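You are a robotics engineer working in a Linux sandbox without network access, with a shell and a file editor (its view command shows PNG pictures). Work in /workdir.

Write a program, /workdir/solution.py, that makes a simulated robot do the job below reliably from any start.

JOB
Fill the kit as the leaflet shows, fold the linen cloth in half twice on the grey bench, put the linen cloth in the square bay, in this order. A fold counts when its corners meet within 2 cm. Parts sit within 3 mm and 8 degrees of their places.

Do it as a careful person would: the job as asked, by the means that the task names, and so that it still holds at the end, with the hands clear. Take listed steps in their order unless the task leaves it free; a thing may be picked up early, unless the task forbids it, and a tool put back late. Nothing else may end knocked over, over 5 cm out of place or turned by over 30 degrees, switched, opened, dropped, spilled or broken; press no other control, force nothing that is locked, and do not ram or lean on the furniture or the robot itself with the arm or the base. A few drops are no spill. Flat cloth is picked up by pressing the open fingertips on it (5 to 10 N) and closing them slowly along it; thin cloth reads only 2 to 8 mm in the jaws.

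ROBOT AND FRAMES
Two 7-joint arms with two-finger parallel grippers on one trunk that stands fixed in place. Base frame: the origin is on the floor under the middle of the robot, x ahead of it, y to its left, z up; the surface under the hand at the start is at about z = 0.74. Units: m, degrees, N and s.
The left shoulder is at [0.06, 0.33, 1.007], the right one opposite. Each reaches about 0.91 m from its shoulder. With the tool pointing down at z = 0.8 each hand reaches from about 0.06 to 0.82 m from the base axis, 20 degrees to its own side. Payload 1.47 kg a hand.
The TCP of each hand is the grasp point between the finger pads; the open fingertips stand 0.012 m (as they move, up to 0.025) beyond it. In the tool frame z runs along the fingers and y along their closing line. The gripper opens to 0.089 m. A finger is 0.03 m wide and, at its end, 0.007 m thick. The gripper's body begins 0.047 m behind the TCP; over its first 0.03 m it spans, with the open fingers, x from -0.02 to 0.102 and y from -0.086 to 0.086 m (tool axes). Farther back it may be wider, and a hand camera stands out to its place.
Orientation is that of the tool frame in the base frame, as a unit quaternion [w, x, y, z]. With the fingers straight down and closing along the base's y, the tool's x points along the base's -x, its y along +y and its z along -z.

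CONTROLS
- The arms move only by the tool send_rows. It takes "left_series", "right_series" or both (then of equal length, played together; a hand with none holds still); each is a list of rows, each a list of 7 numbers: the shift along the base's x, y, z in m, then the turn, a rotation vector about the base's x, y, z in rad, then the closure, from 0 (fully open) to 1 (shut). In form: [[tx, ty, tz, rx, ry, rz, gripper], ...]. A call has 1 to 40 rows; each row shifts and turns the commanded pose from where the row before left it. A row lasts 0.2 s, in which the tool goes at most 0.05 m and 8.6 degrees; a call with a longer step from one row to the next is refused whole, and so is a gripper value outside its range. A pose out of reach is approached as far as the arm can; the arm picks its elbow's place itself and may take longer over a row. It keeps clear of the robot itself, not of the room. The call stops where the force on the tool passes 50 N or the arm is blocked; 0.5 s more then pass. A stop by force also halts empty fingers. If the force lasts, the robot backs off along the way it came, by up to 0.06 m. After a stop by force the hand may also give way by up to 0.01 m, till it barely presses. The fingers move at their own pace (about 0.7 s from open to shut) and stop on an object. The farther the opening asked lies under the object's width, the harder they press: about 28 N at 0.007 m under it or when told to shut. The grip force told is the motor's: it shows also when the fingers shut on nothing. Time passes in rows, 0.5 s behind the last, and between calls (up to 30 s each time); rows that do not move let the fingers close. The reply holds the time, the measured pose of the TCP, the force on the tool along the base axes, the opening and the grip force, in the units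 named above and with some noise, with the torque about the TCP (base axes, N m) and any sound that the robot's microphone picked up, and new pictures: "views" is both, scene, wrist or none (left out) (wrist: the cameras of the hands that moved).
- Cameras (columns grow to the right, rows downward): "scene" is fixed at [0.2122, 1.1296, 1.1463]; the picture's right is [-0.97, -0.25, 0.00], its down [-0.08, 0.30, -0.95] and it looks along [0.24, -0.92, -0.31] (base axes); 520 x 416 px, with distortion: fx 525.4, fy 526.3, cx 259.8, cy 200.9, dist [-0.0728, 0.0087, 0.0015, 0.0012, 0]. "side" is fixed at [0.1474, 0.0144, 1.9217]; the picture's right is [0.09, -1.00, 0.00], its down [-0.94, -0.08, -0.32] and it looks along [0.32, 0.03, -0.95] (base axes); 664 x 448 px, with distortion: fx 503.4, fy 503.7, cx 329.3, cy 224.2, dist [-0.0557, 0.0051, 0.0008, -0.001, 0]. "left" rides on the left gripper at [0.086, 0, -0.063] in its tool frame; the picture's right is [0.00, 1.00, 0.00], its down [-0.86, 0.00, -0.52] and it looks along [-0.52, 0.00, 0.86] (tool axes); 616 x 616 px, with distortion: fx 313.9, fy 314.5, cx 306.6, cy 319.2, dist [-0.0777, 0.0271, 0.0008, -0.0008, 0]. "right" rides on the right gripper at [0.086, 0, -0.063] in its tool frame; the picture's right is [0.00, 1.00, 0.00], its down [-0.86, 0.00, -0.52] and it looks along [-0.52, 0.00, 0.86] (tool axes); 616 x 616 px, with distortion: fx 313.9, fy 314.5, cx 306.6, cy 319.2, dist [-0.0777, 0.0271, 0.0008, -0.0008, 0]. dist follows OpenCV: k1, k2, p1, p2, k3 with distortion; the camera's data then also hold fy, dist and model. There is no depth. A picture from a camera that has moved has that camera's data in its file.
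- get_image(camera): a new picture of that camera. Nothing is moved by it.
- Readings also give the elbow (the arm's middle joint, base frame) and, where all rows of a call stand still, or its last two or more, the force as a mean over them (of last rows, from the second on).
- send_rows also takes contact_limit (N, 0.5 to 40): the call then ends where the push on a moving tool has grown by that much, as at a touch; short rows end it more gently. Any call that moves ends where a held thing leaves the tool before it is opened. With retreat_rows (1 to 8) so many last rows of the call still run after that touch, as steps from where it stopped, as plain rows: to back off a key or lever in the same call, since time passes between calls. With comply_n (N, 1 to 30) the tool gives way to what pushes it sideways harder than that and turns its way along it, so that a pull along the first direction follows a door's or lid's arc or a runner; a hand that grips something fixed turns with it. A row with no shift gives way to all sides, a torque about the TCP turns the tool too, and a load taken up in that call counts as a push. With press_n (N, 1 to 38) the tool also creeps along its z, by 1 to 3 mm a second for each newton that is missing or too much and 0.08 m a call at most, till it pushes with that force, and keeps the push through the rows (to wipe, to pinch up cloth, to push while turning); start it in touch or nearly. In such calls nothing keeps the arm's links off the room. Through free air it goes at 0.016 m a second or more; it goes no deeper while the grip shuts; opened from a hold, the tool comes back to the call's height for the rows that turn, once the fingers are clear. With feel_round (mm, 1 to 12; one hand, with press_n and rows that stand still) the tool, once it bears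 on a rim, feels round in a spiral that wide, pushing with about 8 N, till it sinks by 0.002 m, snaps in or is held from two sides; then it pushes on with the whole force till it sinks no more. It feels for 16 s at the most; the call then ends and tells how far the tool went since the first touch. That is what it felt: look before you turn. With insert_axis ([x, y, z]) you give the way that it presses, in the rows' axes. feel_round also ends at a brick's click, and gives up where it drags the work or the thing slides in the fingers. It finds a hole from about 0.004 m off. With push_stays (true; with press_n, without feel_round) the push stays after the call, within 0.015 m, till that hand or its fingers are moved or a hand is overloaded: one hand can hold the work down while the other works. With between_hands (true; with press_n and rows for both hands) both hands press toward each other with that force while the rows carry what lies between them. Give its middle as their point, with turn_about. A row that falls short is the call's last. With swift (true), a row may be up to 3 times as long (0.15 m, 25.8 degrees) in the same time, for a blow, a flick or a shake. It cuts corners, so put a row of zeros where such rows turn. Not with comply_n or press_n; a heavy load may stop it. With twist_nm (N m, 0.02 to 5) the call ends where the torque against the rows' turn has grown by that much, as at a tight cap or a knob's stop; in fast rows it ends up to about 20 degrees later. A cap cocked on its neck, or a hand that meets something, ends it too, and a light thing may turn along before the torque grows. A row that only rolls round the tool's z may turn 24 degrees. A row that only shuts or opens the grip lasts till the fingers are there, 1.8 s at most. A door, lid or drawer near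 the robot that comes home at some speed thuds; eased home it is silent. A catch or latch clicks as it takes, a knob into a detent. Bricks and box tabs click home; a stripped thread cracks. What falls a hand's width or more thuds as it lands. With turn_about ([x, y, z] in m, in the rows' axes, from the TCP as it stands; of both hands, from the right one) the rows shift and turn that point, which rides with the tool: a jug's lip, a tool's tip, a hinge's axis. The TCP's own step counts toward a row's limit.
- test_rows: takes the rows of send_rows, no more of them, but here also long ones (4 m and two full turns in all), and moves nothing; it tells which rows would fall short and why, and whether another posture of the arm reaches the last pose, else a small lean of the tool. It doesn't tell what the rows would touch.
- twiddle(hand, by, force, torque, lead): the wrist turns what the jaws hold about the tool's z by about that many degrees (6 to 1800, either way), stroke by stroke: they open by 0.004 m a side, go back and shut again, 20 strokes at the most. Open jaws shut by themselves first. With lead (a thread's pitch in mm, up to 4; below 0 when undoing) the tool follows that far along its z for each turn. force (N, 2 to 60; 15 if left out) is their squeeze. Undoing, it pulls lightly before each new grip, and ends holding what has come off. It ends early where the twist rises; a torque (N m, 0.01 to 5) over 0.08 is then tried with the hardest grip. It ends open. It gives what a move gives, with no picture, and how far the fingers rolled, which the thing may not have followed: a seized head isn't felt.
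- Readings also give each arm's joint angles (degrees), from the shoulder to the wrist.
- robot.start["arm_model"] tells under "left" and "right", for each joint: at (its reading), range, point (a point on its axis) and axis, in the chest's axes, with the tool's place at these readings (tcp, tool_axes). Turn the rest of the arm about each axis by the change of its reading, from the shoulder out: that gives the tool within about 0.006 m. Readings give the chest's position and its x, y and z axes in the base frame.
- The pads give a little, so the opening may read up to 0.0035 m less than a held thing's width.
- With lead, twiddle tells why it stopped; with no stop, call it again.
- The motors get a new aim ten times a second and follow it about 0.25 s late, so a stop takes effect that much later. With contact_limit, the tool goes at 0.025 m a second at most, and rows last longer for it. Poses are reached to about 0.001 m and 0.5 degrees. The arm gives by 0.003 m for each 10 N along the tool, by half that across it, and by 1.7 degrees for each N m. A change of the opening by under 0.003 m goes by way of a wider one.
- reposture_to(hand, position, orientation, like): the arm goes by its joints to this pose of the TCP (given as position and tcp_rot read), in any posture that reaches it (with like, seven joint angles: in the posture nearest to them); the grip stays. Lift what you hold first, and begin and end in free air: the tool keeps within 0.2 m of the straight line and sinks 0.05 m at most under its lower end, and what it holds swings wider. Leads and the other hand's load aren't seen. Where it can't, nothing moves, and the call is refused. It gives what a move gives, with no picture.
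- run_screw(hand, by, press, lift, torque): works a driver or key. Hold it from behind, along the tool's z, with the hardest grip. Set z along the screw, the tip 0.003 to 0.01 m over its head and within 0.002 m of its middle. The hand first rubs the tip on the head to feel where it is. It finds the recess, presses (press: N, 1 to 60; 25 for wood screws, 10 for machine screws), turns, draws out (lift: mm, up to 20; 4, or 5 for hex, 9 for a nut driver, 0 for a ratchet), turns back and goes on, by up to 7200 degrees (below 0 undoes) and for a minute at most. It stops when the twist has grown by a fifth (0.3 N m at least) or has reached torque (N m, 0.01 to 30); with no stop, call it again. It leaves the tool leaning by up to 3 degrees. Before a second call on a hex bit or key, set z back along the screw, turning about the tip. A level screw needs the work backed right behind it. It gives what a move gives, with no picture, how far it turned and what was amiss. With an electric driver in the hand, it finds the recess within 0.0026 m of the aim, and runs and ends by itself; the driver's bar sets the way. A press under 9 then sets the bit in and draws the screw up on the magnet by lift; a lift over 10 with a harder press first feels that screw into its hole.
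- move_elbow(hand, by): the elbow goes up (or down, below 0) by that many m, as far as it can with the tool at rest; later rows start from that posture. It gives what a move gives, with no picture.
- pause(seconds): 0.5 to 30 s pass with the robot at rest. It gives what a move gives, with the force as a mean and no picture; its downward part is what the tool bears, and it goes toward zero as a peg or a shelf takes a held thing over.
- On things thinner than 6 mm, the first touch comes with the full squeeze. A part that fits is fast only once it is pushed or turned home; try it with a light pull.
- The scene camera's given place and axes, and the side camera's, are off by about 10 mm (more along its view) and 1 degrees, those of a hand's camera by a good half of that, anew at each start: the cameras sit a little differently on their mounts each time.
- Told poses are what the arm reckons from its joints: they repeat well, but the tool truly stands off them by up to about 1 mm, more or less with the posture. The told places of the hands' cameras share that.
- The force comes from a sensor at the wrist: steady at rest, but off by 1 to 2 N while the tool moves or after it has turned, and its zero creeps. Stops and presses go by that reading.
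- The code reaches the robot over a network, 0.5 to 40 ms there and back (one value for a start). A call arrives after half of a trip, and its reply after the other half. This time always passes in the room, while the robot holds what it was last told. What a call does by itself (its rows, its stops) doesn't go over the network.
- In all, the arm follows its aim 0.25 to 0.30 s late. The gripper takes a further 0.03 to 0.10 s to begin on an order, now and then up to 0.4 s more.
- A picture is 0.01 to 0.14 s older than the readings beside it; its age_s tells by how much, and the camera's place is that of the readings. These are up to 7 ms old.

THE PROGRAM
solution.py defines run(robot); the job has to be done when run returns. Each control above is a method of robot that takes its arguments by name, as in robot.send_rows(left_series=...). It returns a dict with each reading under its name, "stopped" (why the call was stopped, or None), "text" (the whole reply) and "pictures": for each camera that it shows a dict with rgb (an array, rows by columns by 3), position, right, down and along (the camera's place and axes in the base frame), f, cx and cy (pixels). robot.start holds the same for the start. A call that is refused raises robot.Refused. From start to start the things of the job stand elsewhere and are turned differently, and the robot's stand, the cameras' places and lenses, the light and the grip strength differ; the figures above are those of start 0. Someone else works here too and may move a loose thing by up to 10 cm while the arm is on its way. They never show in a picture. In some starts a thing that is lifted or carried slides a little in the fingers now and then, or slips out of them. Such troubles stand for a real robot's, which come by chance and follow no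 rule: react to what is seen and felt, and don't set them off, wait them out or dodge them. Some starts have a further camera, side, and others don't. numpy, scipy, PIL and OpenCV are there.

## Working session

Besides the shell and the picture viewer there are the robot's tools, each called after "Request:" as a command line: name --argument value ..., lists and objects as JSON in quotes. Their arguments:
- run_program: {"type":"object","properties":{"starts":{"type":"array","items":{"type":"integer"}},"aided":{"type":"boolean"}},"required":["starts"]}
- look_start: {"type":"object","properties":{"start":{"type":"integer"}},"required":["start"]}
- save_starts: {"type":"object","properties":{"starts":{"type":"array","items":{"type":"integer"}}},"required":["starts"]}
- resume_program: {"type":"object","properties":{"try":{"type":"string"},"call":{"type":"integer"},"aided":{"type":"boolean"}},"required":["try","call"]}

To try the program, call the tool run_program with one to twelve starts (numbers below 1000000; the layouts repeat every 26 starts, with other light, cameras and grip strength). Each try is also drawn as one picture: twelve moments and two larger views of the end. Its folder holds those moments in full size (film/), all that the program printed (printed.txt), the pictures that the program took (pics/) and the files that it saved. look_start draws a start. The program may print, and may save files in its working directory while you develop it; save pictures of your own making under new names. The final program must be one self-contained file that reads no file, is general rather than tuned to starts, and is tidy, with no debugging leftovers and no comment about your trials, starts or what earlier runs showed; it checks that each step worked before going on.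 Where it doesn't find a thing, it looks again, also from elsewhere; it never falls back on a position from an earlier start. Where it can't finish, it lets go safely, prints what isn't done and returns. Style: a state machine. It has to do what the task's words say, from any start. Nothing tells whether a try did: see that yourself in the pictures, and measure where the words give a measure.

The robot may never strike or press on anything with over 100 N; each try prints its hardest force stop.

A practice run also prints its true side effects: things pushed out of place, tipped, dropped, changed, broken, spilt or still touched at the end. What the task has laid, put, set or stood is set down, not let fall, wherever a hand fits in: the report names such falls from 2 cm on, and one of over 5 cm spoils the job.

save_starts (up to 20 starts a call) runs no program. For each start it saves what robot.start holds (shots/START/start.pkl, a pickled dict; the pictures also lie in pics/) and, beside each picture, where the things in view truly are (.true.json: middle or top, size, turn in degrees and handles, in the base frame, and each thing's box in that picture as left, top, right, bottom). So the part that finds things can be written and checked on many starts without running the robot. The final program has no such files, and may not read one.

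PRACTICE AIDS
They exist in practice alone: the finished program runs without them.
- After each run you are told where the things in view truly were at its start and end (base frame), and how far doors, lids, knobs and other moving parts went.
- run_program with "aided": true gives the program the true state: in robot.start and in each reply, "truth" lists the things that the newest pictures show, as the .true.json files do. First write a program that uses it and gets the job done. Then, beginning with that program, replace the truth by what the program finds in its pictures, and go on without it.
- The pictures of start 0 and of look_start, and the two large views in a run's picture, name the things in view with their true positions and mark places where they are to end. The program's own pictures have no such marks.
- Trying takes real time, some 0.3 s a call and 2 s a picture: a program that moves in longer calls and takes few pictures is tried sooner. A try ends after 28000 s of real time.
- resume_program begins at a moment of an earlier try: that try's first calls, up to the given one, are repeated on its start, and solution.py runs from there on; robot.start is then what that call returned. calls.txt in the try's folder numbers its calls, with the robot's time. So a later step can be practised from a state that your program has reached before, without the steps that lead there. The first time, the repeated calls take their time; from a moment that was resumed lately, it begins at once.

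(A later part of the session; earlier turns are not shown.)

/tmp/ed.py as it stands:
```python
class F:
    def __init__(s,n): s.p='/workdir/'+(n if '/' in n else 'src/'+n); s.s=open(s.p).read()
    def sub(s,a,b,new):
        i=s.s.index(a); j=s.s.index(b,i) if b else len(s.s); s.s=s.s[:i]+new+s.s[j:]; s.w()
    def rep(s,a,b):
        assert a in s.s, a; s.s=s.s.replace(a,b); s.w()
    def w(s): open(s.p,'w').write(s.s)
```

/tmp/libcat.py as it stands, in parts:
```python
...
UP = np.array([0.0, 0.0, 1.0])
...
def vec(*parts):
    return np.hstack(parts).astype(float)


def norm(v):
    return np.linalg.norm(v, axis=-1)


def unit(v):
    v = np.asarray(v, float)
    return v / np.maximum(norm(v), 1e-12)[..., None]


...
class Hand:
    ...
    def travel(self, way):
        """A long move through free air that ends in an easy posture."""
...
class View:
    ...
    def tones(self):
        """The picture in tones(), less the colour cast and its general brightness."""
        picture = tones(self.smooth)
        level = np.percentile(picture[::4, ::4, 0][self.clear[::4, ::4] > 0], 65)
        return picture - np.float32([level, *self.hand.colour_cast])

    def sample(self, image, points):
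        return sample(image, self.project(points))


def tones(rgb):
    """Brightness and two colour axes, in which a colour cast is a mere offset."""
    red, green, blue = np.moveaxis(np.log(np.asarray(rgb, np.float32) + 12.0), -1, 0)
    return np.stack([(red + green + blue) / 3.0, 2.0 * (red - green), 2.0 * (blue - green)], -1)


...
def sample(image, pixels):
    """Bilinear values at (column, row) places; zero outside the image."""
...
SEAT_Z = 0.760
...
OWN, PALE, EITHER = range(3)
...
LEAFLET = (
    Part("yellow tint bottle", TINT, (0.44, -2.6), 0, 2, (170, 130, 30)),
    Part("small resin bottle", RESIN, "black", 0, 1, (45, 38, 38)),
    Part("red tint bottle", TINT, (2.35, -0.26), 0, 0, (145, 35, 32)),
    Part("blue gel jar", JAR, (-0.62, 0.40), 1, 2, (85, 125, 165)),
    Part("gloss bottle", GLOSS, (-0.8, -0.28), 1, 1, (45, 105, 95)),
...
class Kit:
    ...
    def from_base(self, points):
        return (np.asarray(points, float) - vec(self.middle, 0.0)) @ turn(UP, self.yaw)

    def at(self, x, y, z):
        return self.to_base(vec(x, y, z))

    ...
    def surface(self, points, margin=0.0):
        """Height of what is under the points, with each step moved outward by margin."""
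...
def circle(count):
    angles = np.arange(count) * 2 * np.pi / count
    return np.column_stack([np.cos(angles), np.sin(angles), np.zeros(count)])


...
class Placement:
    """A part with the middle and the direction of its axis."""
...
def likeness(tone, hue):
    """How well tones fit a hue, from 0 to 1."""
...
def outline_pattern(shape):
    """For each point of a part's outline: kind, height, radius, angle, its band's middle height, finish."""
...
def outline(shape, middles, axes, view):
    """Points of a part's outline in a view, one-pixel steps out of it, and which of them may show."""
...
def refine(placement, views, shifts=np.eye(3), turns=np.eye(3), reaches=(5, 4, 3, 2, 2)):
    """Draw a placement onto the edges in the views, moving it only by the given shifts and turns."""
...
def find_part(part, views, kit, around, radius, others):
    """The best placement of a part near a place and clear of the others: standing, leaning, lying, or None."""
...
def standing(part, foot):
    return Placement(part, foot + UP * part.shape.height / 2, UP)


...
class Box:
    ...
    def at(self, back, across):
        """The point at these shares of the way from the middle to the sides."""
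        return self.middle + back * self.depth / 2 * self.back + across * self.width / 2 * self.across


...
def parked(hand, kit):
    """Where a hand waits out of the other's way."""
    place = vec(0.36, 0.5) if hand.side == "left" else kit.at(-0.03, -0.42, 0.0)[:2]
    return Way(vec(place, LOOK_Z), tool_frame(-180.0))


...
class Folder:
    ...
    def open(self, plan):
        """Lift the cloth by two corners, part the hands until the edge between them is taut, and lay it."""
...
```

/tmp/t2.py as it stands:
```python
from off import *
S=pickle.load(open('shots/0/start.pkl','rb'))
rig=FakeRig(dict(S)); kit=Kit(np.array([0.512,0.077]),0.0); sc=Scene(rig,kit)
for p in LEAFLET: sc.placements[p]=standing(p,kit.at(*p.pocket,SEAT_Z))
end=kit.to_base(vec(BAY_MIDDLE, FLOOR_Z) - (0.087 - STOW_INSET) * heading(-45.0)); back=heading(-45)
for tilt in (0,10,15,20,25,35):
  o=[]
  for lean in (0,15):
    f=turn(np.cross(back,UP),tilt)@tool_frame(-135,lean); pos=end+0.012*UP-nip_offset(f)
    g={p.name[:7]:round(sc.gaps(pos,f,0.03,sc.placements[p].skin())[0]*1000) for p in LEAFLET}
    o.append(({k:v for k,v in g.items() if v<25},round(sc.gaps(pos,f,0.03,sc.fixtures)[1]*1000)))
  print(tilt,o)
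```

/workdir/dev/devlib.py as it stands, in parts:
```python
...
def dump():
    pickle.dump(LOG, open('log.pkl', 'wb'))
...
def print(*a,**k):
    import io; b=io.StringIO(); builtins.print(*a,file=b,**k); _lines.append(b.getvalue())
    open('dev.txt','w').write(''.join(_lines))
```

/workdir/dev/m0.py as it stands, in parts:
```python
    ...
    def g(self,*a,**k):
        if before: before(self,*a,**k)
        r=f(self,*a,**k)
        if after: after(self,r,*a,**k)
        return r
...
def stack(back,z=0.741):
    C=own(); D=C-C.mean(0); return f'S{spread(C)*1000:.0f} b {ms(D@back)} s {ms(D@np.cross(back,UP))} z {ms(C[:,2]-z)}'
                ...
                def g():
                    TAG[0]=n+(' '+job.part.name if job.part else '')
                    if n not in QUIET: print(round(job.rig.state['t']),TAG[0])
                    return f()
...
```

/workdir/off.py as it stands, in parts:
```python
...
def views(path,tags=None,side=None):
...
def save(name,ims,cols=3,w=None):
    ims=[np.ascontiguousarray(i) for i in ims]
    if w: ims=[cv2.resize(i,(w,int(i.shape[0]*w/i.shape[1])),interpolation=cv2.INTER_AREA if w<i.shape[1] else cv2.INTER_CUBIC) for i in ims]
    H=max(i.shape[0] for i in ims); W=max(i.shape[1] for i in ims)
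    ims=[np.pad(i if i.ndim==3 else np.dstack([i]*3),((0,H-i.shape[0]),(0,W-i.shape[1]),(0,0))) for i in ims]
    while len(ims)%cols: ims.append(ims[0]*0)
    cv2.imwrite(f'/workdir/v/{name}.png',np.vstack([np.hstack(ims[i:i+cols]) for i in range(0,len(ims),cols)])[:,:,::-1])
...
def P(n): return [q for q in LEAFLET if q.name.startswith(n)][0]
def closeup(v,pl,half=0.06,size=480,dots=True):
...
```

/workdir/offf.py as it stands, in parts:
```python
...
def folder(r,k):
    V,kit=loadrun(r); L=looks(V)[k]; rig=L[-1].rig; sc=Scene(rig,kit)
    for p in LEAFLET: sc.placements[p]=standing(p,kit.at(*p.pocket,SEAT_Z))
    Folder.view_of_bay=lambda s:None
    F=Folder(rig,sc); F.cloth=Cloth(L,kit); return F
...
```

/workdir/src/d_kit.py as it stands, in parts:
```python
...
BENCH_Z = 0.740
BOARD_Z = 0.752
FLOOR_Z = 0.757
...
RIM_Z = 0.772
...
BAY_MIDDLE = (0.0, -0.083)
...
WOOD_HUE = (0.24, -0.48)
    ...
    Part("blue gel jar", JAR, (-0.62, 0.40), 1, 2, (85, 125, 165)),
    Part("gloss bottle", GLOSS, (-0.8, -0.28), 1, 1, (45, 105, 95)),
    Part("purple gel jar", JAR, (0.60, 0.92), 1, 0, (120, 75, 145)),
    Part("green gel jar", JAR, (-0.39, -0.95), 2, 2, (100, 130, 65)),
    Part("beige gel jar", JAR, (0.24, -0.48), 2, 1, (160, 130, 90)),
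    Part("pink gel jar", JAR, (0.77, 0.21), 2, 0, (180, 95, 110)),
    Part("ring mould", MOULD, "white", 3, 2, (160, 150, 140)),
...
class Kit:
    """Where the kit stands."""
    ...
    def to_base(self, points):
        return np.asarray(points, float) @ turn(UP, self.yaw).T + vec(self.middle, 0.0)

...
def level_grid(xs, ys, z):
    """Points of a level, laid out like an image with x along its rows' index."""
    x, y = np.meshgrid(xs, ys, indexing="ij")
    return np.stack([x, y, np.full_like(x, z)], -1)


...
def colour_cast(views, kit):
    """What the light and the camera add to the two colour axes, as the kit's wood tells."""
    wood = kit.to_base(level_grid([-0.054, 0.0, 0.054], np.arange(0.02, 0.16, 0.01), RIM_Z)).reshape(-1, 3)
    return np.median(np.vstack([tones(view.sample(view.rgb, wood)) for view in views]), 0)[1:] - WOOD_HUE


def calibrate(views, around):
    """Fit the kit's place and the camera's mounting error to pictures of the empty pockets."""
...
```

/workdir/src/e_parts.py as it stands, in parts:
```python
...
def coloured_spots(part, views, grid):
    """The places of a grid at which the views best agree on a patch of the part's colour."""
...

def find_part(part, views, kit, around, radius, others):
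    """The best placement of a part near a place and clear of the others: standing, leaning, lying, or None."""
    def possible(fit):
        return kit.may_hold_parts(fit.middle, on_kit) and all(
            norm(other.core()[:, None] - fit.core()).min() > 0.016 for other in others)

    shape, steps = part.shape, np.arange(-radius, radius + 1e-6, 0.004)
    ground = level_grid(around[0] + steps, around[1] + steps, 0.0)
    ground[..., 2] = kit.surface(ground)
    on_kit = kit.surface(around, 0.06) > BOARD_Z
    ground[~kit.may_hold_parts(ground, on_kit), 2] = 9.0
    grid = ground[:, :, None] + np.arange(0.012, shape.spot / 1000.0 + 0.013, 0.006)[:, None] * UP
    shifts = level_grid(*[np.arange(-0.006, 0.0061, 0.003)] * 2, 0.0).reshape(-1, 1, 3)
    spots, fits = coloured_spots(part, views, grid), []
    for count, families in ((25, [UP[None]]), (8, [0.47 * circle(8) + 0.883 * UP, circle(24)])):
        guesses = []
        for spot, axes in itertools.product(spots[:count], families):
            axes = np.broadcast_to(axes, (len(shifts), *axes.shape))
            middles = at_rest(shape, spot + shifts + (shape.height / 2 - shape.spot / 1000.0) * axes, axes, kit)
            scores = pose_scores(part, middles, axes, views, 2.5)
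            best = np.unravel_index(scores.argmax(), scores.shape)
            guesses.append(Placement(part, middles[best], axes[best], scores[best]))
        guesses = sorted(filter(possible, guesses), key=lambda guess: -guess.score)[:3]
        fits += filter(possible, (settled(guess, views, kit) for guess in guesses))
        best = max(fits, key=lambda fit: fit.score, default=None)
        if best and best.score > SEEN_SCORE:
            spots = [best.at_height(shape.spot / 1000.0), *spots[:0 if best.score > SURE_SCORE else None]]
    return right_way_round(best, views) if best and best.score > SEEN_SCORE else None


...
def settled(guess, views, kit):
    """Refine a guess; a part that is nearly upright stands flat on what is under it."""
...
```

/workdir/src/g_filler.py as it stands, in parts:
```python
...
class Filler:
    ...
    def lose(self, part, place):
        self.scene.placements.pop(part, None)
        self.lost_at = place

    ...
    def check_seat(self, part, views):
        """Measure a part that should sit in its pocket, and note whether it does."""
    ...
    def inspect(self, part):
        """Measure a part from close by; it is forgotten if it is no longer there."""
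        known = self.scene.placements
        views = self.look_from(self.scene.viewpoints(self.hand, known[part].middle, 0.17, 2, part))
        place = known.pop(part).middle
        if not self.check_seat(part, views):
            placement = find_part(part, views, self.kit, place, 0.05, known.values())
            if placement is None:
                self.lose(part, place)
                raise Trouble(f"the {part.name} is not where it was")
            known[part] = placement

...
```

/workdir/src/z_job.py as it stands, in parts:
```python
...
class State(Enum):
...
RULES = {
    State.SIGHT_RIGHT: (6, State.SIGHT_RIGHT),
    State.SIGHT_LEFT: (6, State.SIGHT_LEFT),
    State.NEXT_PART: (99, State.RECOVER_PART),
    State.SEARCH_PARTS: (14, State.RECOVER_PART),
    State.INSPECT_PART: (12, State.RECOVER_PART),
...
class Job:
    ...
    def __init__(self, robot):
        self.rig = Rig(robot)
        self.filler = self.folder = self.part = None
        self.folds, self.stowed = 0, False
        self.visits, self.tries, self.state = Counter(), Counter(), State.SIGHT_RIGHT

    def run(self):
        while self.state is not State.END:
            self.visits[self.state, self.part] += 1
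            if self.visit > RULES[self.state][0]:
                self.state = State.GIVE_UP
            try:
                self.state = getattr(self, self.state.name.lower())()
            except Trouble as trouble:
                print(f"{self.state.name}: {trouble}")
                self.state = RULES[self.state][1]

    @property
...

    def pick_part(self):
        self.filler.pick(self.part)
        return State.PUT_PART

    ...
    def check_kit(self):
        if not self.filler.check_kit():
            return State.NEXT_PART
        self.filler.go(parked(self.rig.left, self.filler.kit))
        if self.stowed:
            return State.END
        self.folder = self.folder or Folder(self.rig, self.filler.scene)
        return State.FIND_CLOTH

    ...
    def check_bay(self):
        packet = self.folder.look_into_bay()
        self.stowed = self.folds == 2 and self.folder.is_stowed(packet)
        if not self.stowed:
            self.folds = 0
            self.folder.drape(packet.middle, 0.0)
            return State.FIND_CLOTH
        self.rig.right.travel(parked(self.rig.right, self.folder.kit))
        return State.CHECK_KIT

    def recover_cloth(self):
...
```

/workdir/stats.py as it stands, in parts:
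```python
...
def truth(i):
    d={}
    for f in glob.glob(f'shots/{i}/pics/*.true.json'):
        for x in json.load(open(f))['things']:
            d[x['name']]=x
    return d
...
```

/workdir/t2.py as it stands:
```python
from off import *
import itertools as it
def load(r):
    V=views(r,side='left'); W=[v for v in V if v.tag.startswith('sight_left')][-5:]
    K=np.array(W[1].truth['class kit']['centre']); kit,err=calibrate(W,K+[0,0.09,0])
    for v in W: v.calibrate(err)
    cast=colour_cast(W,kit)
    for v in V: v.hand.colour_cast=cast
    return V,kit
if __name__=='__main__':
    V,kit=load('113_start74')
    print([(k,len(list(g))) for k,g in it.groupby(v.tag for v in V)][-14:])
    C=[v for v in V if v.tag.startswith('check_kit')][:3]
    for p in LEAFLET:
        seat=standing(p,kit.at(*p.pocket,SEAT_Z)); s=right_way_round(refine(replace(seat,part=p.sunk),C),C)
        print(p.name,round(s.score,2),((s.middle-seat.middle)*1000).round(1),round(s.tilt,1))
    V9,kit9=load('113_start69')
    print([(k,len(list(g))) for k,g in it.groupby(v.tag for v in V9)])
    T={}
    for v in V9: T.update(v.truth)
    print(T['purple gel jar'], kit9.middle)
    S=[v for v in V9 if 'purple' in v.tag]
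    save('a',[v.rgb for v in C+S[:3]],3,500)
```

View /workdir/v/a.png

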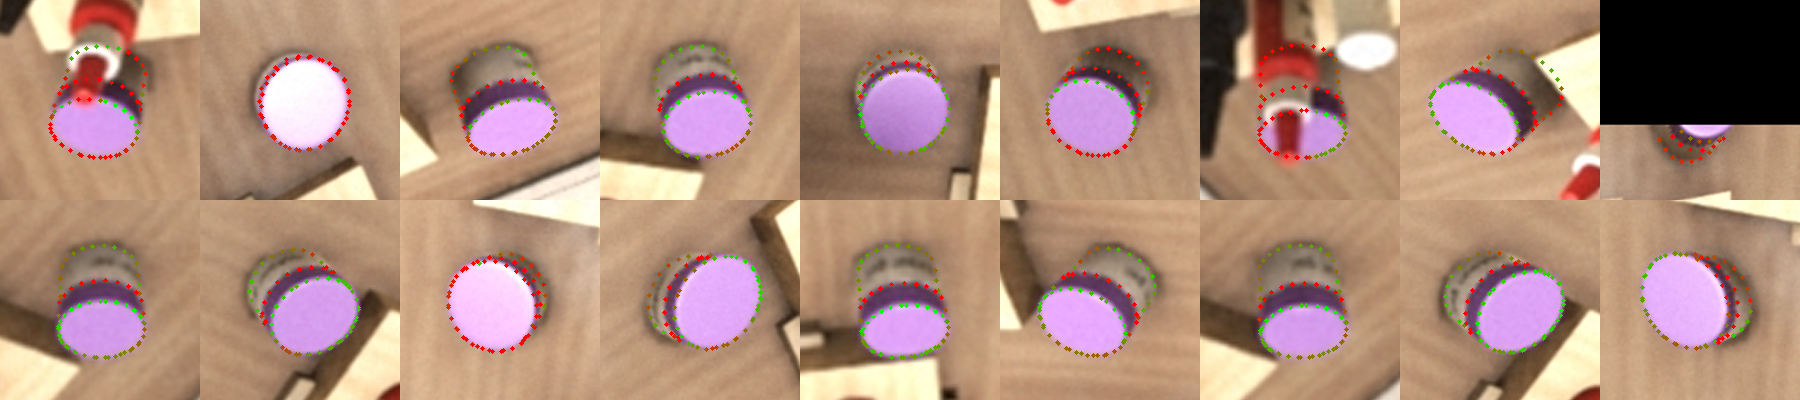

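```bash
cd /workdir && cat > t4.py <<'EOF'
from t2 import *
from multiprocessing import Pool
def one(r):
    V,kit=load(r); S=[v for v in V if v.tag.startswith('search_parts')][:3]; C=[v for v in V if v.tag.startswith('check_kit')][:3]
    T={}
    for v in V[:12][::-1]: T.update(v.truth)
    out={}
    for p in LEAFLET:
        rec=[]
        for W,pl in ((S,None),(C,standing(p.sunk,kit.at(*p.pocket,SEAT_Z)))):
            if pl is None:
                t=T.get(p.name)
                if t is None or t['tilt']>5: rec.append(None); continue
                pl=Placement(p,np.array(t['centre']),UP); pl=standing(p,vec(pl.middle[:2],kit.surface(pl.middle)))
            if not W: rec.append(None); continue
            s=refine(pl,W,np.eye(3)[:2],[],(3,2,2)); I=[];O=[];M=[]
            for v in W:
                points,outward,shown=outline(s.part.shape,s.middle,s.axis,v); m=unit(outward)*np.maximum(1.5*norm(outward),0.0012)[...,None]
                I.append(v.sample(v.tones,points-m));O.append(v.sample(v.tones,points+m));M.append(shown)
            rec.append((s.score,np.array(I),np.array(O),np.array(M)))
        out[p.name]=rec
    return r,out
if __name__=='__main__':
    R=[g.split('/')[-1] for g in sorted(glob.glob('/workdir/runs/113_*'))]
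    with Pool(2) as Pl: D=dict(Pl.map(one,R))
    pickle.dump(D,open('/tmp/tones.pkl','wb'))
    for p in LEAFLET:
        print(p.name[:12].ljust(12),*[' '.join('--' if D[r][p.name][k] is None else '%02d'%(100*D[r][p.name][k][0]) for r in R) for k in (0,1)],sep=' | ')
EOF
time ./py t4.py
cat > t5.py <<'EOF'
from off import *
import matplotlib
EOF
./py t5.py 2>&1 | tail -1
```

```text
yellow tint  | 69 76 70 74 78 78 78 68 72 77 79 66 | 69 71 67 70 68 71 75 -- 64 71 76 60
small resin  | 90 85 80 89 79 86 88 82 84 77 88 70 | 71 69 67 75 74 77 74 -- 76 66 75 70
red tint bot | 80 75 79 79 -- 79 77 79 78 74 82 72 | 62 56 56 62 64 65 66 -- 60 56 68 58
blue gel jar | -- -- 82 72 70 86 70 59 84 69 66 80 | 70 64 64 76 71 72 75 -- 68 49 78 71
gloss bottle | 72 69 65 70 71 74 76 56 74 64 78 71 | 58 53 52 59 59 60 60 -- 55 49 64 51
purple gel j | 72 72 81 81 80 70 83 39 -- 64 83 80 | 61 58 56 63 62 63 63 -- 57 40 64 65
green gel ja | -- 80 79 82 60 82 82 59 77 76 64 71 | 75 73 68 76 77 78 78 -- 72 65 79 77
beige gel ja | 81 80 79 82 -- 80 82 82 81 78 82 -- | 63 55 61 66 67 71 69 -- 56 56 72 60
pink gel jar | -- 76 71 81 80 81 71 66 77 53 75 75 | 52 51 44 62 52 62 60 -- 48 31 60 62
ring mould   | 77 72 77 75 80 80 82 68 76 70 77 79 | 72 67 62 74 74 77 74 -- 59 59 76 64
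mixing beake | 93 92 94 93 92 83 -- -- 84 81 91 -- | 92 92 88 89 94 88 89 -- 90 93 89 87
ModuleNotFoundError: No module named 'matplotlib'
real	0m25.210s
user	0m47.626s
sys	0m1.352s
```

```bash
cd /workdir && cat > t5.py <<'EOF'
from off import *
D=pickle.load(open('/tmp/tones.pkl','rb')); ims=[]
for n in ('purple','pink','blue','gloss','green','red'):
    p=P(n); im=np.zeros((400,400,3),np.uint8); g=np.stack(np.meshgrid(np.linspace(-2,3,400) if n=='red' else np.linspace(-2,2,400),np.linspace(2,-2,400)),-1)
    im[...]=(70*likeness(np.dstack([0*g[...,0],g]),p.hue))[...,None]
    for r in D:
        for k,rec in enumerate(D[r][p.name]):
            if rec is None: continue
            fin=outline_pattern((p.sunk if k else p).shape)[5]; t=rec[1][rec[3]&(fin==OWN)]
            col=(255,60,60) if '69' in r else (255,255,0) if '74' in r else (80,160,255)
            for q in t[::1 if col[0]>200 else 4]: cv2.circle(im,(int((q[1]+2)*(80 if n=='red' else 100)),int((2-q[2])*100)),0,col,-1)
    cv2.circle(im,(160 if n=='red' else 200,200),3,(255,255,255),1); cv2.putText(im,n,(5,20),0,0.6,(255,255,255),1); ims.append(im)
save('a',ims,3,500)
EOF
./py t5.py
```

```text
(no output)
```

View /workdir/v/a.png

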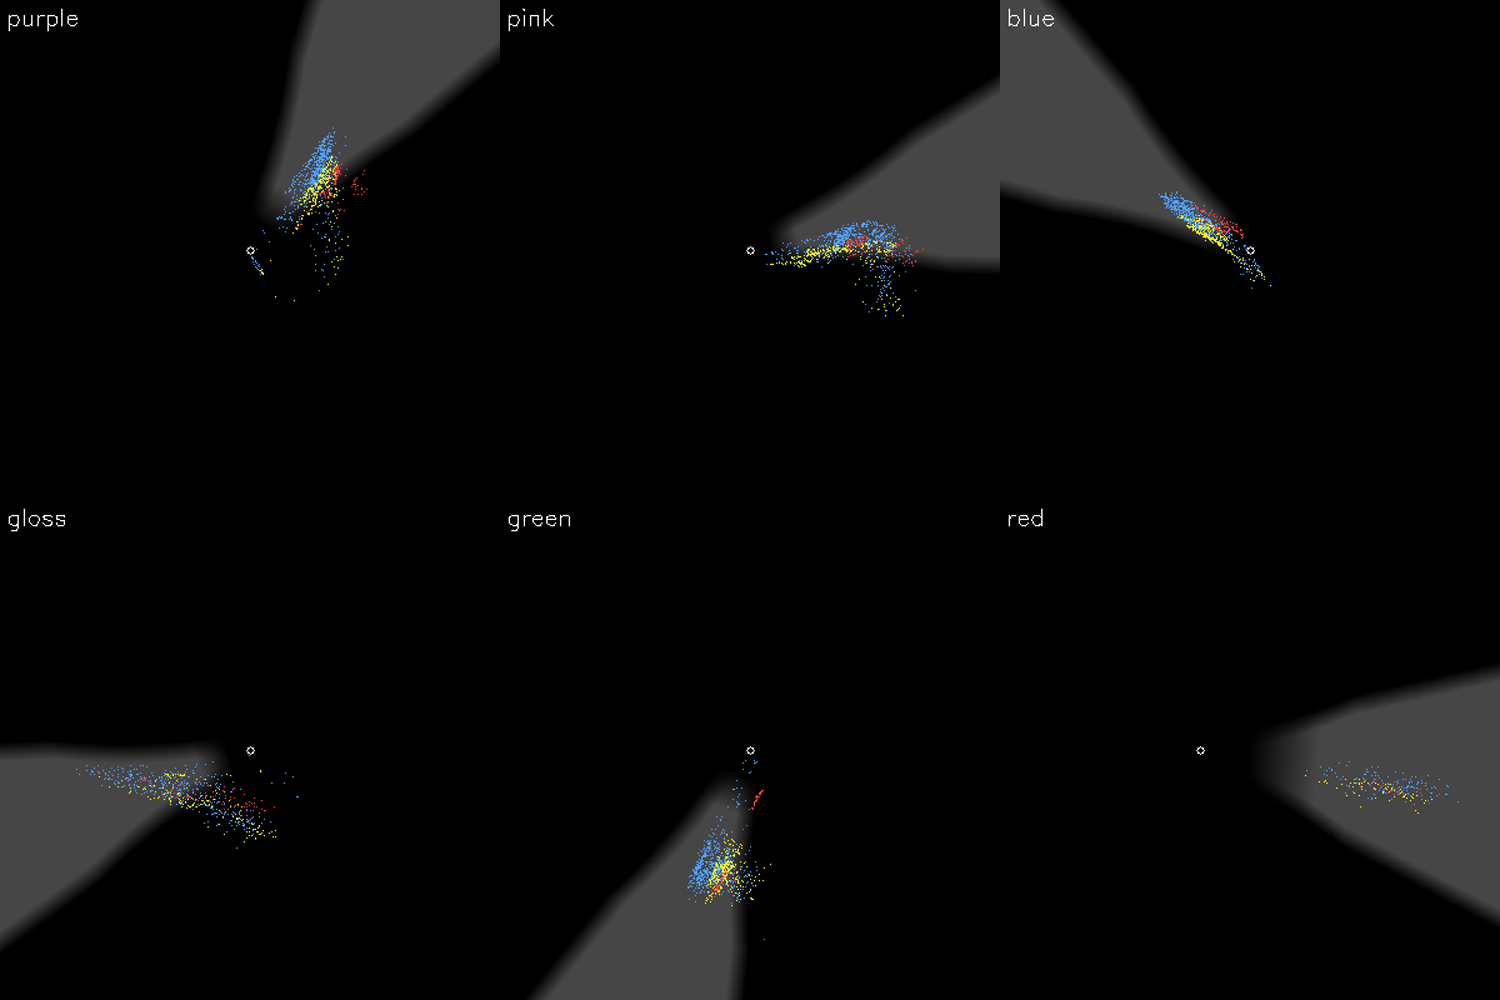

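```bash
cd /workdir && sed -n 126,231p src/d_kit.py; cat > t6.py <<'EOF'
from t2 import *
D=pickle.load(open('/tmp/tones.pkl','rb'))
for r in D:
    V=views(r,side='left'); W=[v for v in V if v.tag.startswith('sight_left')][-5:]
    K=W[1].truth['class kit']; kit=Kit(np.array(K['centre'][:2]),K['yaw']+90)
    off=[]
    for n in ('purple','pink','blue','green'):
        p=P(n); rec=D[r][p.name][0] or D[r][p.name][1]
        off.append(np.median(rec[1][rec[3]&(outline_pattern((p if D[r][p.name][0] else p.sunk).shape)[5]==OWN)],0)[1:] if rec else [np.nan]*2)
    g=kit.at(*BAY_MIDDLE,FLOOR_Z)+level_grid(np.arange(-.06,.06,.01),np.arange(-.06,.06,.01),0).reshape(-1,3)
    s=np.vstack([v.sample(v.smooth,g)[v.sample(v.clear,g)>0.99] for v in W])
    print(r,np.round(colour_cast(W,kit),2),np.round(off,2).tolist(),np.median(s,0).round(),np.percentile(s[:,0],[10,90]).round())
EOF
./py t6.py
```

```text
def level_grid(xs, ys, z):
    """Points of a level, laid out like an image with x along its rows' index."""
    x, y = np.meshgrid(xs, ys, indexing="ij")
    return np.stack([x, y, np.full_like(x, z)], -1)


def circle(count):
    angles = np.arange(count) * 2 * np.pi / count
    return np.column_stack([np.cos(angles), np.sin(angles), np.zeros(count)])


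def match_pockets(view, parts, around, radius):
    """Best match of the pockets' pattern near a place: its score, the kit and the level it seems to be at."""
    cell, middle = 0.002, vec(0.0, 0.09, 0.0)
    model = level_grid(np.arange(-52, 53) * cell, np.arange(-39, 40) * cell, 0.0)
    steps = np.arange(-radius - 0.11, radius + 0.11, cell)
    picture, best = tones(view.rgb), (-1.0, None, None)
    for level in RIM_Z + np.arange(-0.015, 0.016, 0.006):
        ground = level_grid(around[0] + steps, around[1] + steps, level)
        flat = view.sample(picture, ground)
        for yaw in range(-12, 13, 4):
            points = model @ turn(UP, yaw) + middle
            pattern = np.full(model.shape, WOOD, np.float32)
            for part in parts:
                pattern[norm(points[..., :2] - part.pocket) < part.pocket_radius] = part.mark
            scores = cv2.matchTemplate(flat, tones(pattern), cv2.TM_CCOEFF_NORMED)
            _, score, _, (column, row) = cv2.minMaxLoc(scores)
            if score > best[0]:
                best = score, Kit((ground[row + 52, column + 39] - turn(UP, yaw) @ middle)[:2], yaw), level
    return best


def rim_pixels(view, parts, kit, level, reach):
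    """Where the pockets' rims show: the pixels, and for each its pocket as x, y and radius."""
    outward, offsets = circle(32), np.arange(-reach, reach + 1e-6, 0.0002)
    pixels, pockets = [], []
    for part in parts:
        centre = vec(part.pocket, level)
        spokes = kit.to_base(centre + outward[:, None] * (part.pocket_radius + offsets)[:, None])
        profiles = view.sample(view.smooth, spokes)
        rise = np.gradient(profiles @ vec(0.5, 0.5, 0.0), axis=1)
        for spoke, slope, profile in zip(spokes, rise, profiles):
            peaks = [i for i in range(1, len(slope) - 1)
                     if slope[i - 1] <= slope[i] > slope[i + 1] and slope[i] > max(1.5, 0.4 * slope.max())]
            if peaks and profile[-1, 0] > 50:
                near = np.clip(slope - 0.6 * slope[peaks[-1]], 0, None) * (abs(np.arange(len(slope)) - peaks[-1]) < 5)
                pixels.append(view.project(near @ spoke / near.sum()))
                pockets.append(vec(part.pocket, part.pocket_radius))
    return np.reshape(pixels, (-1, 2)), np.reshape(pockets, (-1, 3))


def rim_misses(view, kit, pixels, pockets):
    return norm(kit.from_base(view.on_level(pixels, RIM_Z))[:, :2] - pockets[:, :2]) - pockets[:, 2]


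def colour_cast(views, kit):
    """What the light and the camera add to the two colour axes, as the kit's wood tells."""
    wood = kit.to_base(level_grid([-0.054, 0.0, 0.054], np.arange(0.02, 0.16, 0.01), RIM_Z)).reshape(-1, 3)
    return np.median(np.vstack([tones(view.sample(view.rgb, wood)) for view in views]), 0)[1:] - WOOD_HUE


def calibrate(views, around):
    """Fit the kit's place and the camera's mounting error to pictures of the empty pockets."""
    def apply(values):
        for view in views:
            view.calibrate(values[3:])
        return Kit(values[:2], np.degrees(values[2]))

    def misses(values):
        kit = apply(values)
        return 1000.0 * vec(*[rim_misses(view, kit, *rim) for view, rim in zip(views, rims)], values[3:] / 100.0)

    rims = []
    for view in views:
        score, kit, level = match_pockets(view, LEAFLET, around, 0.03)
        if score < 0.55:
            raise Trouble("the kit's pockets do not show")
        rims.append(rim_pixels(view, LEAFLET, kit, level, 0.005))
    values = vec(kit.middle, np.radians(kit.yaw), np.zeros(6))
    for reach in (0.002, 0.002, None):
        values = least_squares(misses, values, loss="soft_l1", f_scale=0.2, x_scale=0.001).x
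        kit = apply(values)
        if reach:
            rims = [rim_pixels(view, LEAFLET, kit, RIM_Z, reach) for view in views]
    if np.median(abs(misses(values))) > 0.5:
        raise Trouble("the pictures of the kit do not agree")
    return apply(values), values[3:]


def pocket_shift(view, parts, kit, hidden):
    """By how much empty pockets stand off their reckoned places; points behind hidden ones are left out."""
    pixels, pockets = rim_pixels(view, parts, kit, RIM_Z, 0.0025)
    mask = view.clear.copy()
    for points in hidden:
        cv2.fillConvexPoly(mask, cv2.convexHull(view.project(points).astype(np.int32)), 0.0)
    shown = sample(cv2.erode(mask, np.ones((9, 9))), pixels) > 0.99
    if shown.sum() < 14:
        return np.zeros(3)

    def misses(shift):
        points = kit.from_base(view.on_level(pixels[shown], RIM_Z + shift[2]) - shift)
        return 1000.0 * vec(norm(points[:, :2] - pockets[shown, :2]) - pockets[shown, 2], shift * (0.2, 0.2, 0.5))

    return least_squares(misses, np.zeros(3), loss="cauchy", f_scale=0.3, x_scale=0.001).x


113_start54 [-0.05  0.02] [[0.5099999904632568, 0.6000000238418579], [0.7200000286102295, 0.019999999552965164], [-0.4000000059604645, 0.23999999463558197], [-0.25, -0.9900000095367432]] [223. 202. 156.] [194. 243.]
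113_start57 [-0.05  0.13] [[0.5600000023841858, 0.5799999833106995], [0.8399999737739563, 0.07999999821186066], [-0.33000001311302185, 0.15000000596046448], [-0.27000001072883606, -0.9700000286102295]] [214. 194. 159.] [194. 252.]
113_start58 [-0.03  0.07] [[0.5400000214576721, 0.6299999952316284], [0.7099999785423279, 0.029999999329447746], [-0.4300000071525574, 0.2199999988079071], [-0.27000001072883606, -0.9700000286102295]] [220. 195. 152.] [199. 228.]
113_start61 [ 0.09 -0.03] [[0.47999998927116394, 0.699999988079071], [0.8899999856948853, 0.1599999964237213], [-0.49000000953674316, 0.3700000047683716], [-0.3400000035762787, -0.800000011920929]] [207. 174. 132.] [184. 229.]
113_start64 [-0.24  0.15] [[0.5600000023841858, 0.6399999856948853], [0.7300000190734863, 0.07000000029802322], [-0.4099999964237213, 0.23000000417232513], [-0.3400000035762787, -0.8600000143051147]] [172. 171. 141.] [157. 185.]
113_start65 [ 0.04 -0.08] [[0.6000000238418579, 0.7300000190734863], [0.7900000214576721, 0.15000000596046448], [-0.5699999928474426, 0.3799999952316284], [-0.33000001311302185, -0.9700000286102295]] [211. 181. 131.] [191. 225.]
113_start66 [-0.07  0.05] [[0.46000000834465027, 0.6499999761581421], [0.8600000143051147, 0.12999999523162842], [-0.5400000214576721, 0.33000001311302185], [-0.3700000047683716, -0.8399999737739563]] [187. 170. 133.] [169. 197.]
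113_start69 [-0.11  0.09] [[0.6899999976158142, 0.5400000214576721], [0.8999999761581421, 0.03999999910593033], [-0.25, 0.18000000715255737], [-0.1899999976158142, -0.9800000190734863]] [254. 234. 186.] [248. 255.]
113_start72 [-0.    0.06] [[0.5600000023841858, 0.5600000023841858], [0.8199999928474426, 0.07000000029802322], [-0.47999998927116394, 0.25], [-0.23999999463558197, -0.8899999856948853]] [229. 201. 159.] [211. 238.]
113_start74 [-0.08  0.17] [[0.5799999833106995, 0.5099999904632568], [0.6800000071525574, -0.009999999776482582], [-0.36000001430511475, 0.15000000596046448], [-0.20000000298023224, -0.9399999976158142]] [252. 230. 191.] [225. 255.]
113_start75 [ 0.01 -0.01] [[0.5600000023841858, 0.75], [0.6700000166893005, 0.12999999523162842], [-0.5400000214576721, 0.3400000035762787], [-0.3400000035762787, -0.8199999928474426]] [189. 163. 123.] [176. 201.]
113_start76 [-0.04  0.09] [[0.5600000023841858, 0.6800000071525574], [0.7400000095367432, 0.07999999821186066], [-0.5600000023841858, 0.3199999928474426], [-0.4099999964237213, -0.949999988079071]] [198. 176. 140.] [183. 206.]
```

```bash
cd /workdir && cat > t6.py <<'EOF'
from t2 import *
D=pickle.load(open('/tmp/tones.pkl','rb')); rows=[]; E={}
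for r in D:
    V=views(r,side='left'); W=[v for v in V if v.tag.startswith('sight_left')][-5:]
    K=W[1].truth['class kit']; kit=Kit(np.array(K['centre'][:2]),K['yaw']+90)
    for v in W: v.calibrate(V[-1].hand.mount_error)
    off=[]
    for n in ('purple','pink','blue','green'):
        p=P(n); rec=D[r][p.name][0] or D[r][p.name][1]
        off.append(np.median(rec[1][rec[3]&(outline_pattern((p if D[r][p.name][0] else p.sunk).shape)[5]==OWN)],0)[1:])
    c0=colour_cast(W,kit); want=np.mean(off,0)+c0
    def px(g):
        g=kit.to_base(g).reshape(-1,3); return np.vstack([v.sample(v.smooth,g)[v.sample(v.clear,g)>0.99] for v in W])
    wood=px(level_grid([-0.054,0,0.054],np.arange(0.02,0.16,0.005),RIM_Z))
    bay=px(level_grid(np.arange(-.07,.071,.01),np.arange(-.155,-0.01,.01),FLOOR_Z)); allw=np.vstack([wood,bay])
    board=px(level_grid([0.14,0.16,0.18],np.arange(-0.18,0.2,0.01),BOARD_Z))
    bench=px(level_grid([-0.16,-0.155],np.arange(-0.2,0.4,0.01),BENCH_Z))
    med=lambda s:np.median(tones(s),0)[1:]
    dark=lambda s,q,lim:s[s[:,0]<=max(lim,np.percentile(s[:,0],q))]
    est=dict(cur=c0,w235=med(dark(wood,10,235)),all225=med(dark(allw,5,225)),d20=med(dark(wood,20,0)),board=med(board),bench=med(bench),wb=(med(board)+med(dark(wood,10,235)))/2)
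    for k,e in est.items(): E.setdefault(k,[]).append(want-e)
    print(r,np.median(wood,0).round(),np.median(board,0).round(),np.median(bench,0).round(),len(board))
for k,e in E.items(): e=np.array(e); print(k,e.mean(0).round(3),e.std(0).round(3),np.round(100*(e-e.mean(0))).astype(int).T.tolist())
EOF
./py t6.py; grep -n "WOOD" src/d_kit.py | head -3
```

```text
113_start54 [217. 197. 156.] [146. 119.  93.] [117. 110.  98.] 464
113_start57 [220. 200. 169.] [149. 123. 102.] [114. 109. 104.] 432
113_start58 [223. 201. 162.] [150. 122.  96.] [123. 109.  95.] 362
113_start61 [217. 185. 142.] [131.  99.  76.] [115. 100.  91.] 378
113_start64 [174. 174. 145.] [111. 101.  84.] [ 97. 105. 102.] 426
113_start65 [214. 185. 137.] [129.  99.  72.] [117. 112.  98.] 404
113_start66 [193. 177. 142.] [119.  99.  80.] [100. 100.  95.] 393
113_start69 [254. 239. 195.] [185. 149. 118.] [152. 139. 127.] 390
113_start72 [230. 203. 162.] [159. 127. 101.] [126. 110.  97.] 318
113_start74 [243. 226. 196.] [171. 142. 116.] [157. 152. 141.] 351
113_start75 [197. 174. 133.] [108.  85.  65.] [100.  95.  85.] 419
113_start76 [203. 182. 146.] [130. 106.  86.] [101.  96.  91.] 359
cur [0.148 0.014] [0.053 0.059] [[0, 5, -1, -1, -1, -3, -5, 14, 2, 3, -6, -6], [-5, -5, -4, 9, 1, 6, 5, -7, -2, -9, 8, 2]]
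w235 [-0.123  0.533] [0.035 0.056] [[2, 8, 1, 2, 2, 1, -2, -5, 2, -4, -3, -3], [-7, -9, -6, 6, -3, 2, 2, 9, -2, 6, 5, -2]]
all225 [-0.137  0.562] [0.033 0.056] [[3, 8, 1, 1, 2, -1, -1, -5, 2, -3, -3, -3], [-8, -9, -5, 7, -4, 5, 1, 9, -2, 3, 6, -3]]
d20 [-0.179  0.643] [0.026 0.03 ] [[2, 5, -3, -1, 2, 2, -1, 1, -2, 1, 0, -5], [-5, -3, 1, 6, -3, 3, 3, -2, 2, -2, -1, 1]]
board [-0.279  0.481] [0.033 0.033] [[1, 7, 0, -1, 0, -5, -2, 3, 3, 2, -4, -4], [-4, -6, -1, 5, 0, 4, 1, -2, 0, -2, 6, -1]]
bench [0.07  0.202] [0.026 0.029] [[-1, 5, -3, 3, 1, 1, 2, 0, -1, 1, -3, -4], [-3, -5, 0, 4, 1, 2, 1, -3, 0, -3, 6, 0]]
wb [-0.201  0.507] [0.029 0.04 ] [[1, 7, 0, 0, 1, -2, -2, -1, 3, -1, -4, -4], [-6, -7, -4, 5, -1, 3, 2, 4, -1, 2, 5, -2]]
23:WOOD = (215, 185, 135)
24:WOOD_HUE = (0.24, -0.48)
148:            pattern = np.full(model.shape, WOOD, np.float32)
```

```bash
cd /workdir && cp -r src src_bak_1845 && cat > /tmp/e1.py <<'EOF'
from ed import F
f=F('d_kit.py')
f.rep('WOOD_HUE = (0.24, -0.48)','WOOD_HUE = (0.327, -0.629)')
f.rep('''as the kit's wood tells."""
    wood = kit.to_base(level_grid([-0.054, 0.0, 0.054], np.arange(0.02, 0.16, 0.01), RIM_Z)).reshape(-1, 3)
    return np.median(np.vstack([tones(view.sample(view.rgb, wood)) for view in views]), 0)[1:] - WOOD_HUE''',
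'''as the kit's wood tells where it is least bright."""
    points = kit.to_base(level_grid([-0.054, 0.0, 0.054], np.arange(0.02, 0.16, 0.005), RIM_Z)).reshape(-1, 3)
    wood = np.vstack([view.sample(view.smooth, points)[view.sample(view.clear, points) > 0.99] for view in views])
    return np.median(tones(wood[wood[:, 0] <= np.percentile(wood[:, 0], 20)]), 0)[1:] - WOOD_HUE''')
f.rep('JAR, (0.60, 0.92)','JAR, (0.64, 0.80)')
f.rep('JAR, (0.77, 0.21)','JAR, (0.77, 0.14)')
f.rep('JAR, (-0.39, -0.95)','JAR, (-0.32, -0.95)')
f.rep('GLOSS, (-0.8, -0.28)','GLOSS, (-0.75, -0.31)')
EOF
PYTHONPATH=/tmp python3 /tmp/e1.py; ./py t4.py; sed -n 1,30p runs/113_start72/dev.txt | cut -c1-150
```

```text
yellow tint  | 69 76 71 74 78 78 77 73 73 78 79 66 | 68 71 68 69 67 71 74 -- 66 72 75 60
small resin  | 90 85 80 89 79 86 88 87 84 77 88 70 | 71 69 70 74 73 76 74 -- 77 69 73 70
red tint bot | 80 75 79 79 -- 79 77 80 79 75 81 72 | 62 57 59 61 62 64 64 -- 61 59 65 57
blue gel jar | -- -- 83 72 67 86 69 81 84 81 65 80 | 69 68 70 75 68 70 74 -- 71 61 74 70
gloss bottle | 73 73 67 70 71 73 76 65 76 71 75 72 | 58 55 55 59 58 60 60 -- 56 53 63 52
purple gel j | 75 80 81 82 81 72 83 79 -- 81 83 82 | 65 65 67 64 62 63 63 -- 66 64 61 66
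green gel ja | -- 80 79 82 60 82 82 69 81 80 64 73 | 77 78 75 78 78 78 79 -- 78 75 78 79
beige gel ja | 81 80 80 82 -- 80 81 76 82 78 81 -- | 63 55 62 66 67 70 68 -- 56 57 71 60
pink gel jar | -- 80 81 81 82 82 73 80 82 80 74 81 | 59 64 65 64 56 65 63 -- 60 53 55 67
ring mould   | 77 72 78 74 78 80 80 72 77 72 76 79 | 72 68 64 73 72 76 73 -- 61 63 73 64
mixing beake | 93 92 93 93 92 85 -- -- 84 79 92 -- | 92 92 88 90 94 88 89 -- 90 93 90 87
  ! 80.5 ['stopped in row 16 (left hand): the held thing left the tool; the commanded pose is now the measured one']
PUT_PART: stopped in row 16 (left hand): the held thing left the tool; the commanded pose is now the measured one
80 recover_part yellow tint bottle
INSPECT_PART: the yellow tint bottle is not where it was
111 recover_part yellow tint bottle
INSPECT_PART: the yellow tint bottle is not where it was
138 recover_part yellow tint bottle
INSPECT_PART: the yellow tint bottle is not where it was
166 recover_part yellow tint bottle
INSPECT_PART: the yellow tint bottle is not where it was
194 recover_part yellow tint bottle
INSPECT_PART: the yellow tint bottle is not where it was
222 recover_part yellow tint bottle
INSPECT_PART: the yellow tint bottle is not where it was
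250 recover_part yellow tint bottle
INSPECT_PART: the yellow tint bottle is not where it was
278 recover_part yellow tint bottle
INSPECT_PART: the yellow tint bottle is not where it was
306 recover_part yellow tint bottle
  ! 373.5 ['the left tool went since the first touch: [-0.0007, 0.0003, -0.0003]']
PUT_PART: the yellow tint bottle did not come down to its place
374 recover_part yellow tint bottle
  ! 476.2 ['the left tool went since the first touch: [-0.0018, 0.0006, -0.0106]']
  ! 636.4 ['the left tool went since the first touch: [-0.0014, 0.0008, -0.0106]']
722 check_kit
  KIT True xy 1.8 z 0.5 tilt 0
CAL ([0.56193, 0.07658], -0.052, [-0.0031, 0.0034, -0.00924, 0.0009, 0.00513, -0.00284], [-0.139, 0.166])
  a0.25 119x210 f0.73
767 open_cloth
   try c3:21 c0:26 
```

```bash
cd /workdir && cat > t7.py <<'EOF'
from t2 import *
V,kit=load('113_start72'); p=P('yellow'); ims=[]
I=[v for v in V if v.tag.startswith('inspect_part yellow')]
print(len(I))
for k in range(0,len(I),2):
    W=I[k:k+2]; t=W[0].truth.get(p.name); c=np.array(t['centre'])
    f=find_part(p,W,kit,c,0.05,[])
    print(k,kit.from_base(c).round(3),t['tilt'],t['yaw'],f and (kit.from_base(f.middle).round(3),round(f.tilt),round(f.score,2)))
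    if k<6 or k>=16: ims+=[closeup(v,f or Placement(p,c,UP),0.07,350,bool(f)) for v in W]
save('a',ims,4)
EOF
./py t7.py
```

```text
20
0 [0.024 0.061 0.783] 90 -5.0 None
2 [0.024 0.061 0.783] 90 -5.0 None
4 [0.024 0.061 0.783] 90 -5.0 None
6 [0.024 0.061 0.783] 90 -5.0 None
8 [0.024 0.061 0.783] 90 -5.0 None
10 [0.024 0.061 0.783] 90 -5.0 None
12 [0.024 0.061 0.783] 90 -5.0 None
14 [0.024 0.061 0.783] 90 -5.0 (array([0.024, 0.06 , 0.784]), 91, 0.75)
16 [0.024 0.061 0.783] 90 -5.0 (array([0.024, 0.06 , 0.784]), 91, 0.76)
18 [ 0.    -0.083  0.792] 0 -163.0 (array([-0.   , -0.084,  0.792]), 0, 0.78)
```

View /workdir/v/a.png

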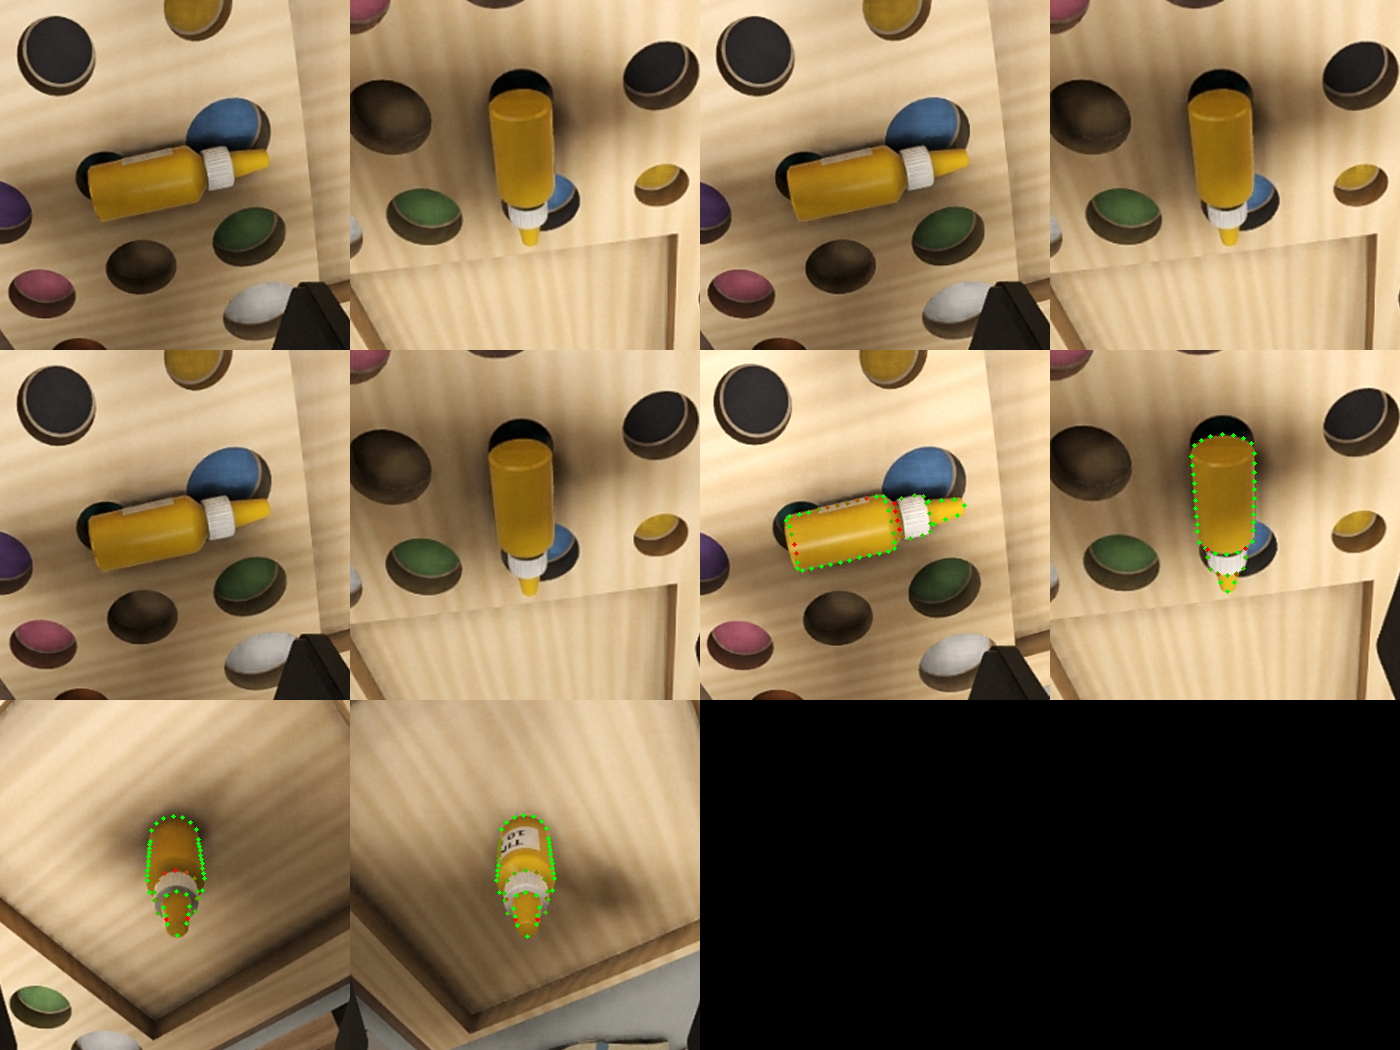

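```bash
cd /workdir && cat > /tmp/e2.py <<'EOF'
from ed import F
f=F('e_parts.py')
f.rep('def find_part(part, views, kit, around, radius, others):','def find_part(part, views, kit, around, radius, others, hints=()):')
f.rep('''    spots, fits = coloured_spots(part, views, grid), []
''','''    spots, fits = coloured_spots(part, views, grid), [settled(hint, views, kit) for hint in hints]
''')
f=F('g_filler.py')
f.rep('''        place = known.pop(part).middle
        if not self.check_seat(part, views):
            placement = find_part(part, views, self.kit, place, 0.05, known.values())
            if placement is None:
                self.lose(part, place)''','''        before = known.pop(part)
        if not self.check_seat(part, views):
            placement = find_part(part, views, self.kit, before.middle, 0.05, known.values(), [replace(before, part=part)])
            if placement is None:
                self.lose(part, before.middle)''')
f=F('z_job.py')
f.rep('''        self.folds, self.stowed = 0, False
''','''        self.folds, self.stowed, self.kit_touched, self.failed = 0, False, True, None
''')
f.rep('''                self.state = RULES[self.state][1]
''','''                self.failed, self.state = self.state, RULES[self.state][1]
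''')
f.rep('''    def pick_part(self):
''','''    def pick_part(self):
        self.kit_touched = True
''')
f.rep('''        if not self.filler.check_kit():
            return State.NEXT_PART
''','''        """Look the kit over; what is in doubt gets a close look, and that settles it."""
        if self.kit_touched:
            complete, self.kit_touched = self.filler.check_kit(), False
            if not complete:
                return State.NEXT_PART
''')
f.rep('''        self.rig.right.travel(parked(self.rig.right, self.folder.kit))
        return State.CHECK_KIT''','''        self.rig.right.travel(parked(self.rig.right, self.folder.kit))
        self.kit_touched = True
        return State.CHECK_KIT''')
EOF
PYTHONPATH=/tmp python3 /tmp/e2.py; sed -i 's/f=find_part(p,W,kit,c,0.05,\[\])/f=find_part(p,W,kit,c,0.05,[],[Placement(p,c+[0.002,0.002,0],heading(-95+4))])/' t7.py; ./py t7.py | head -4
```

```text
20
0 [0.024 0.061 0.783] 90 -5.0 (array([0.024, 0.06 , 0.784]), 92, 0.76)
2 [0.024 0.061 0.783] 90 -5.0 (array([0.024, 0.06 , 0.784]), 92, 0.75)
4 [0.024 0.061 0.783] 90 -5.0 (array([0.024, 0.06 , 0.784]), 92, 0.76)
```

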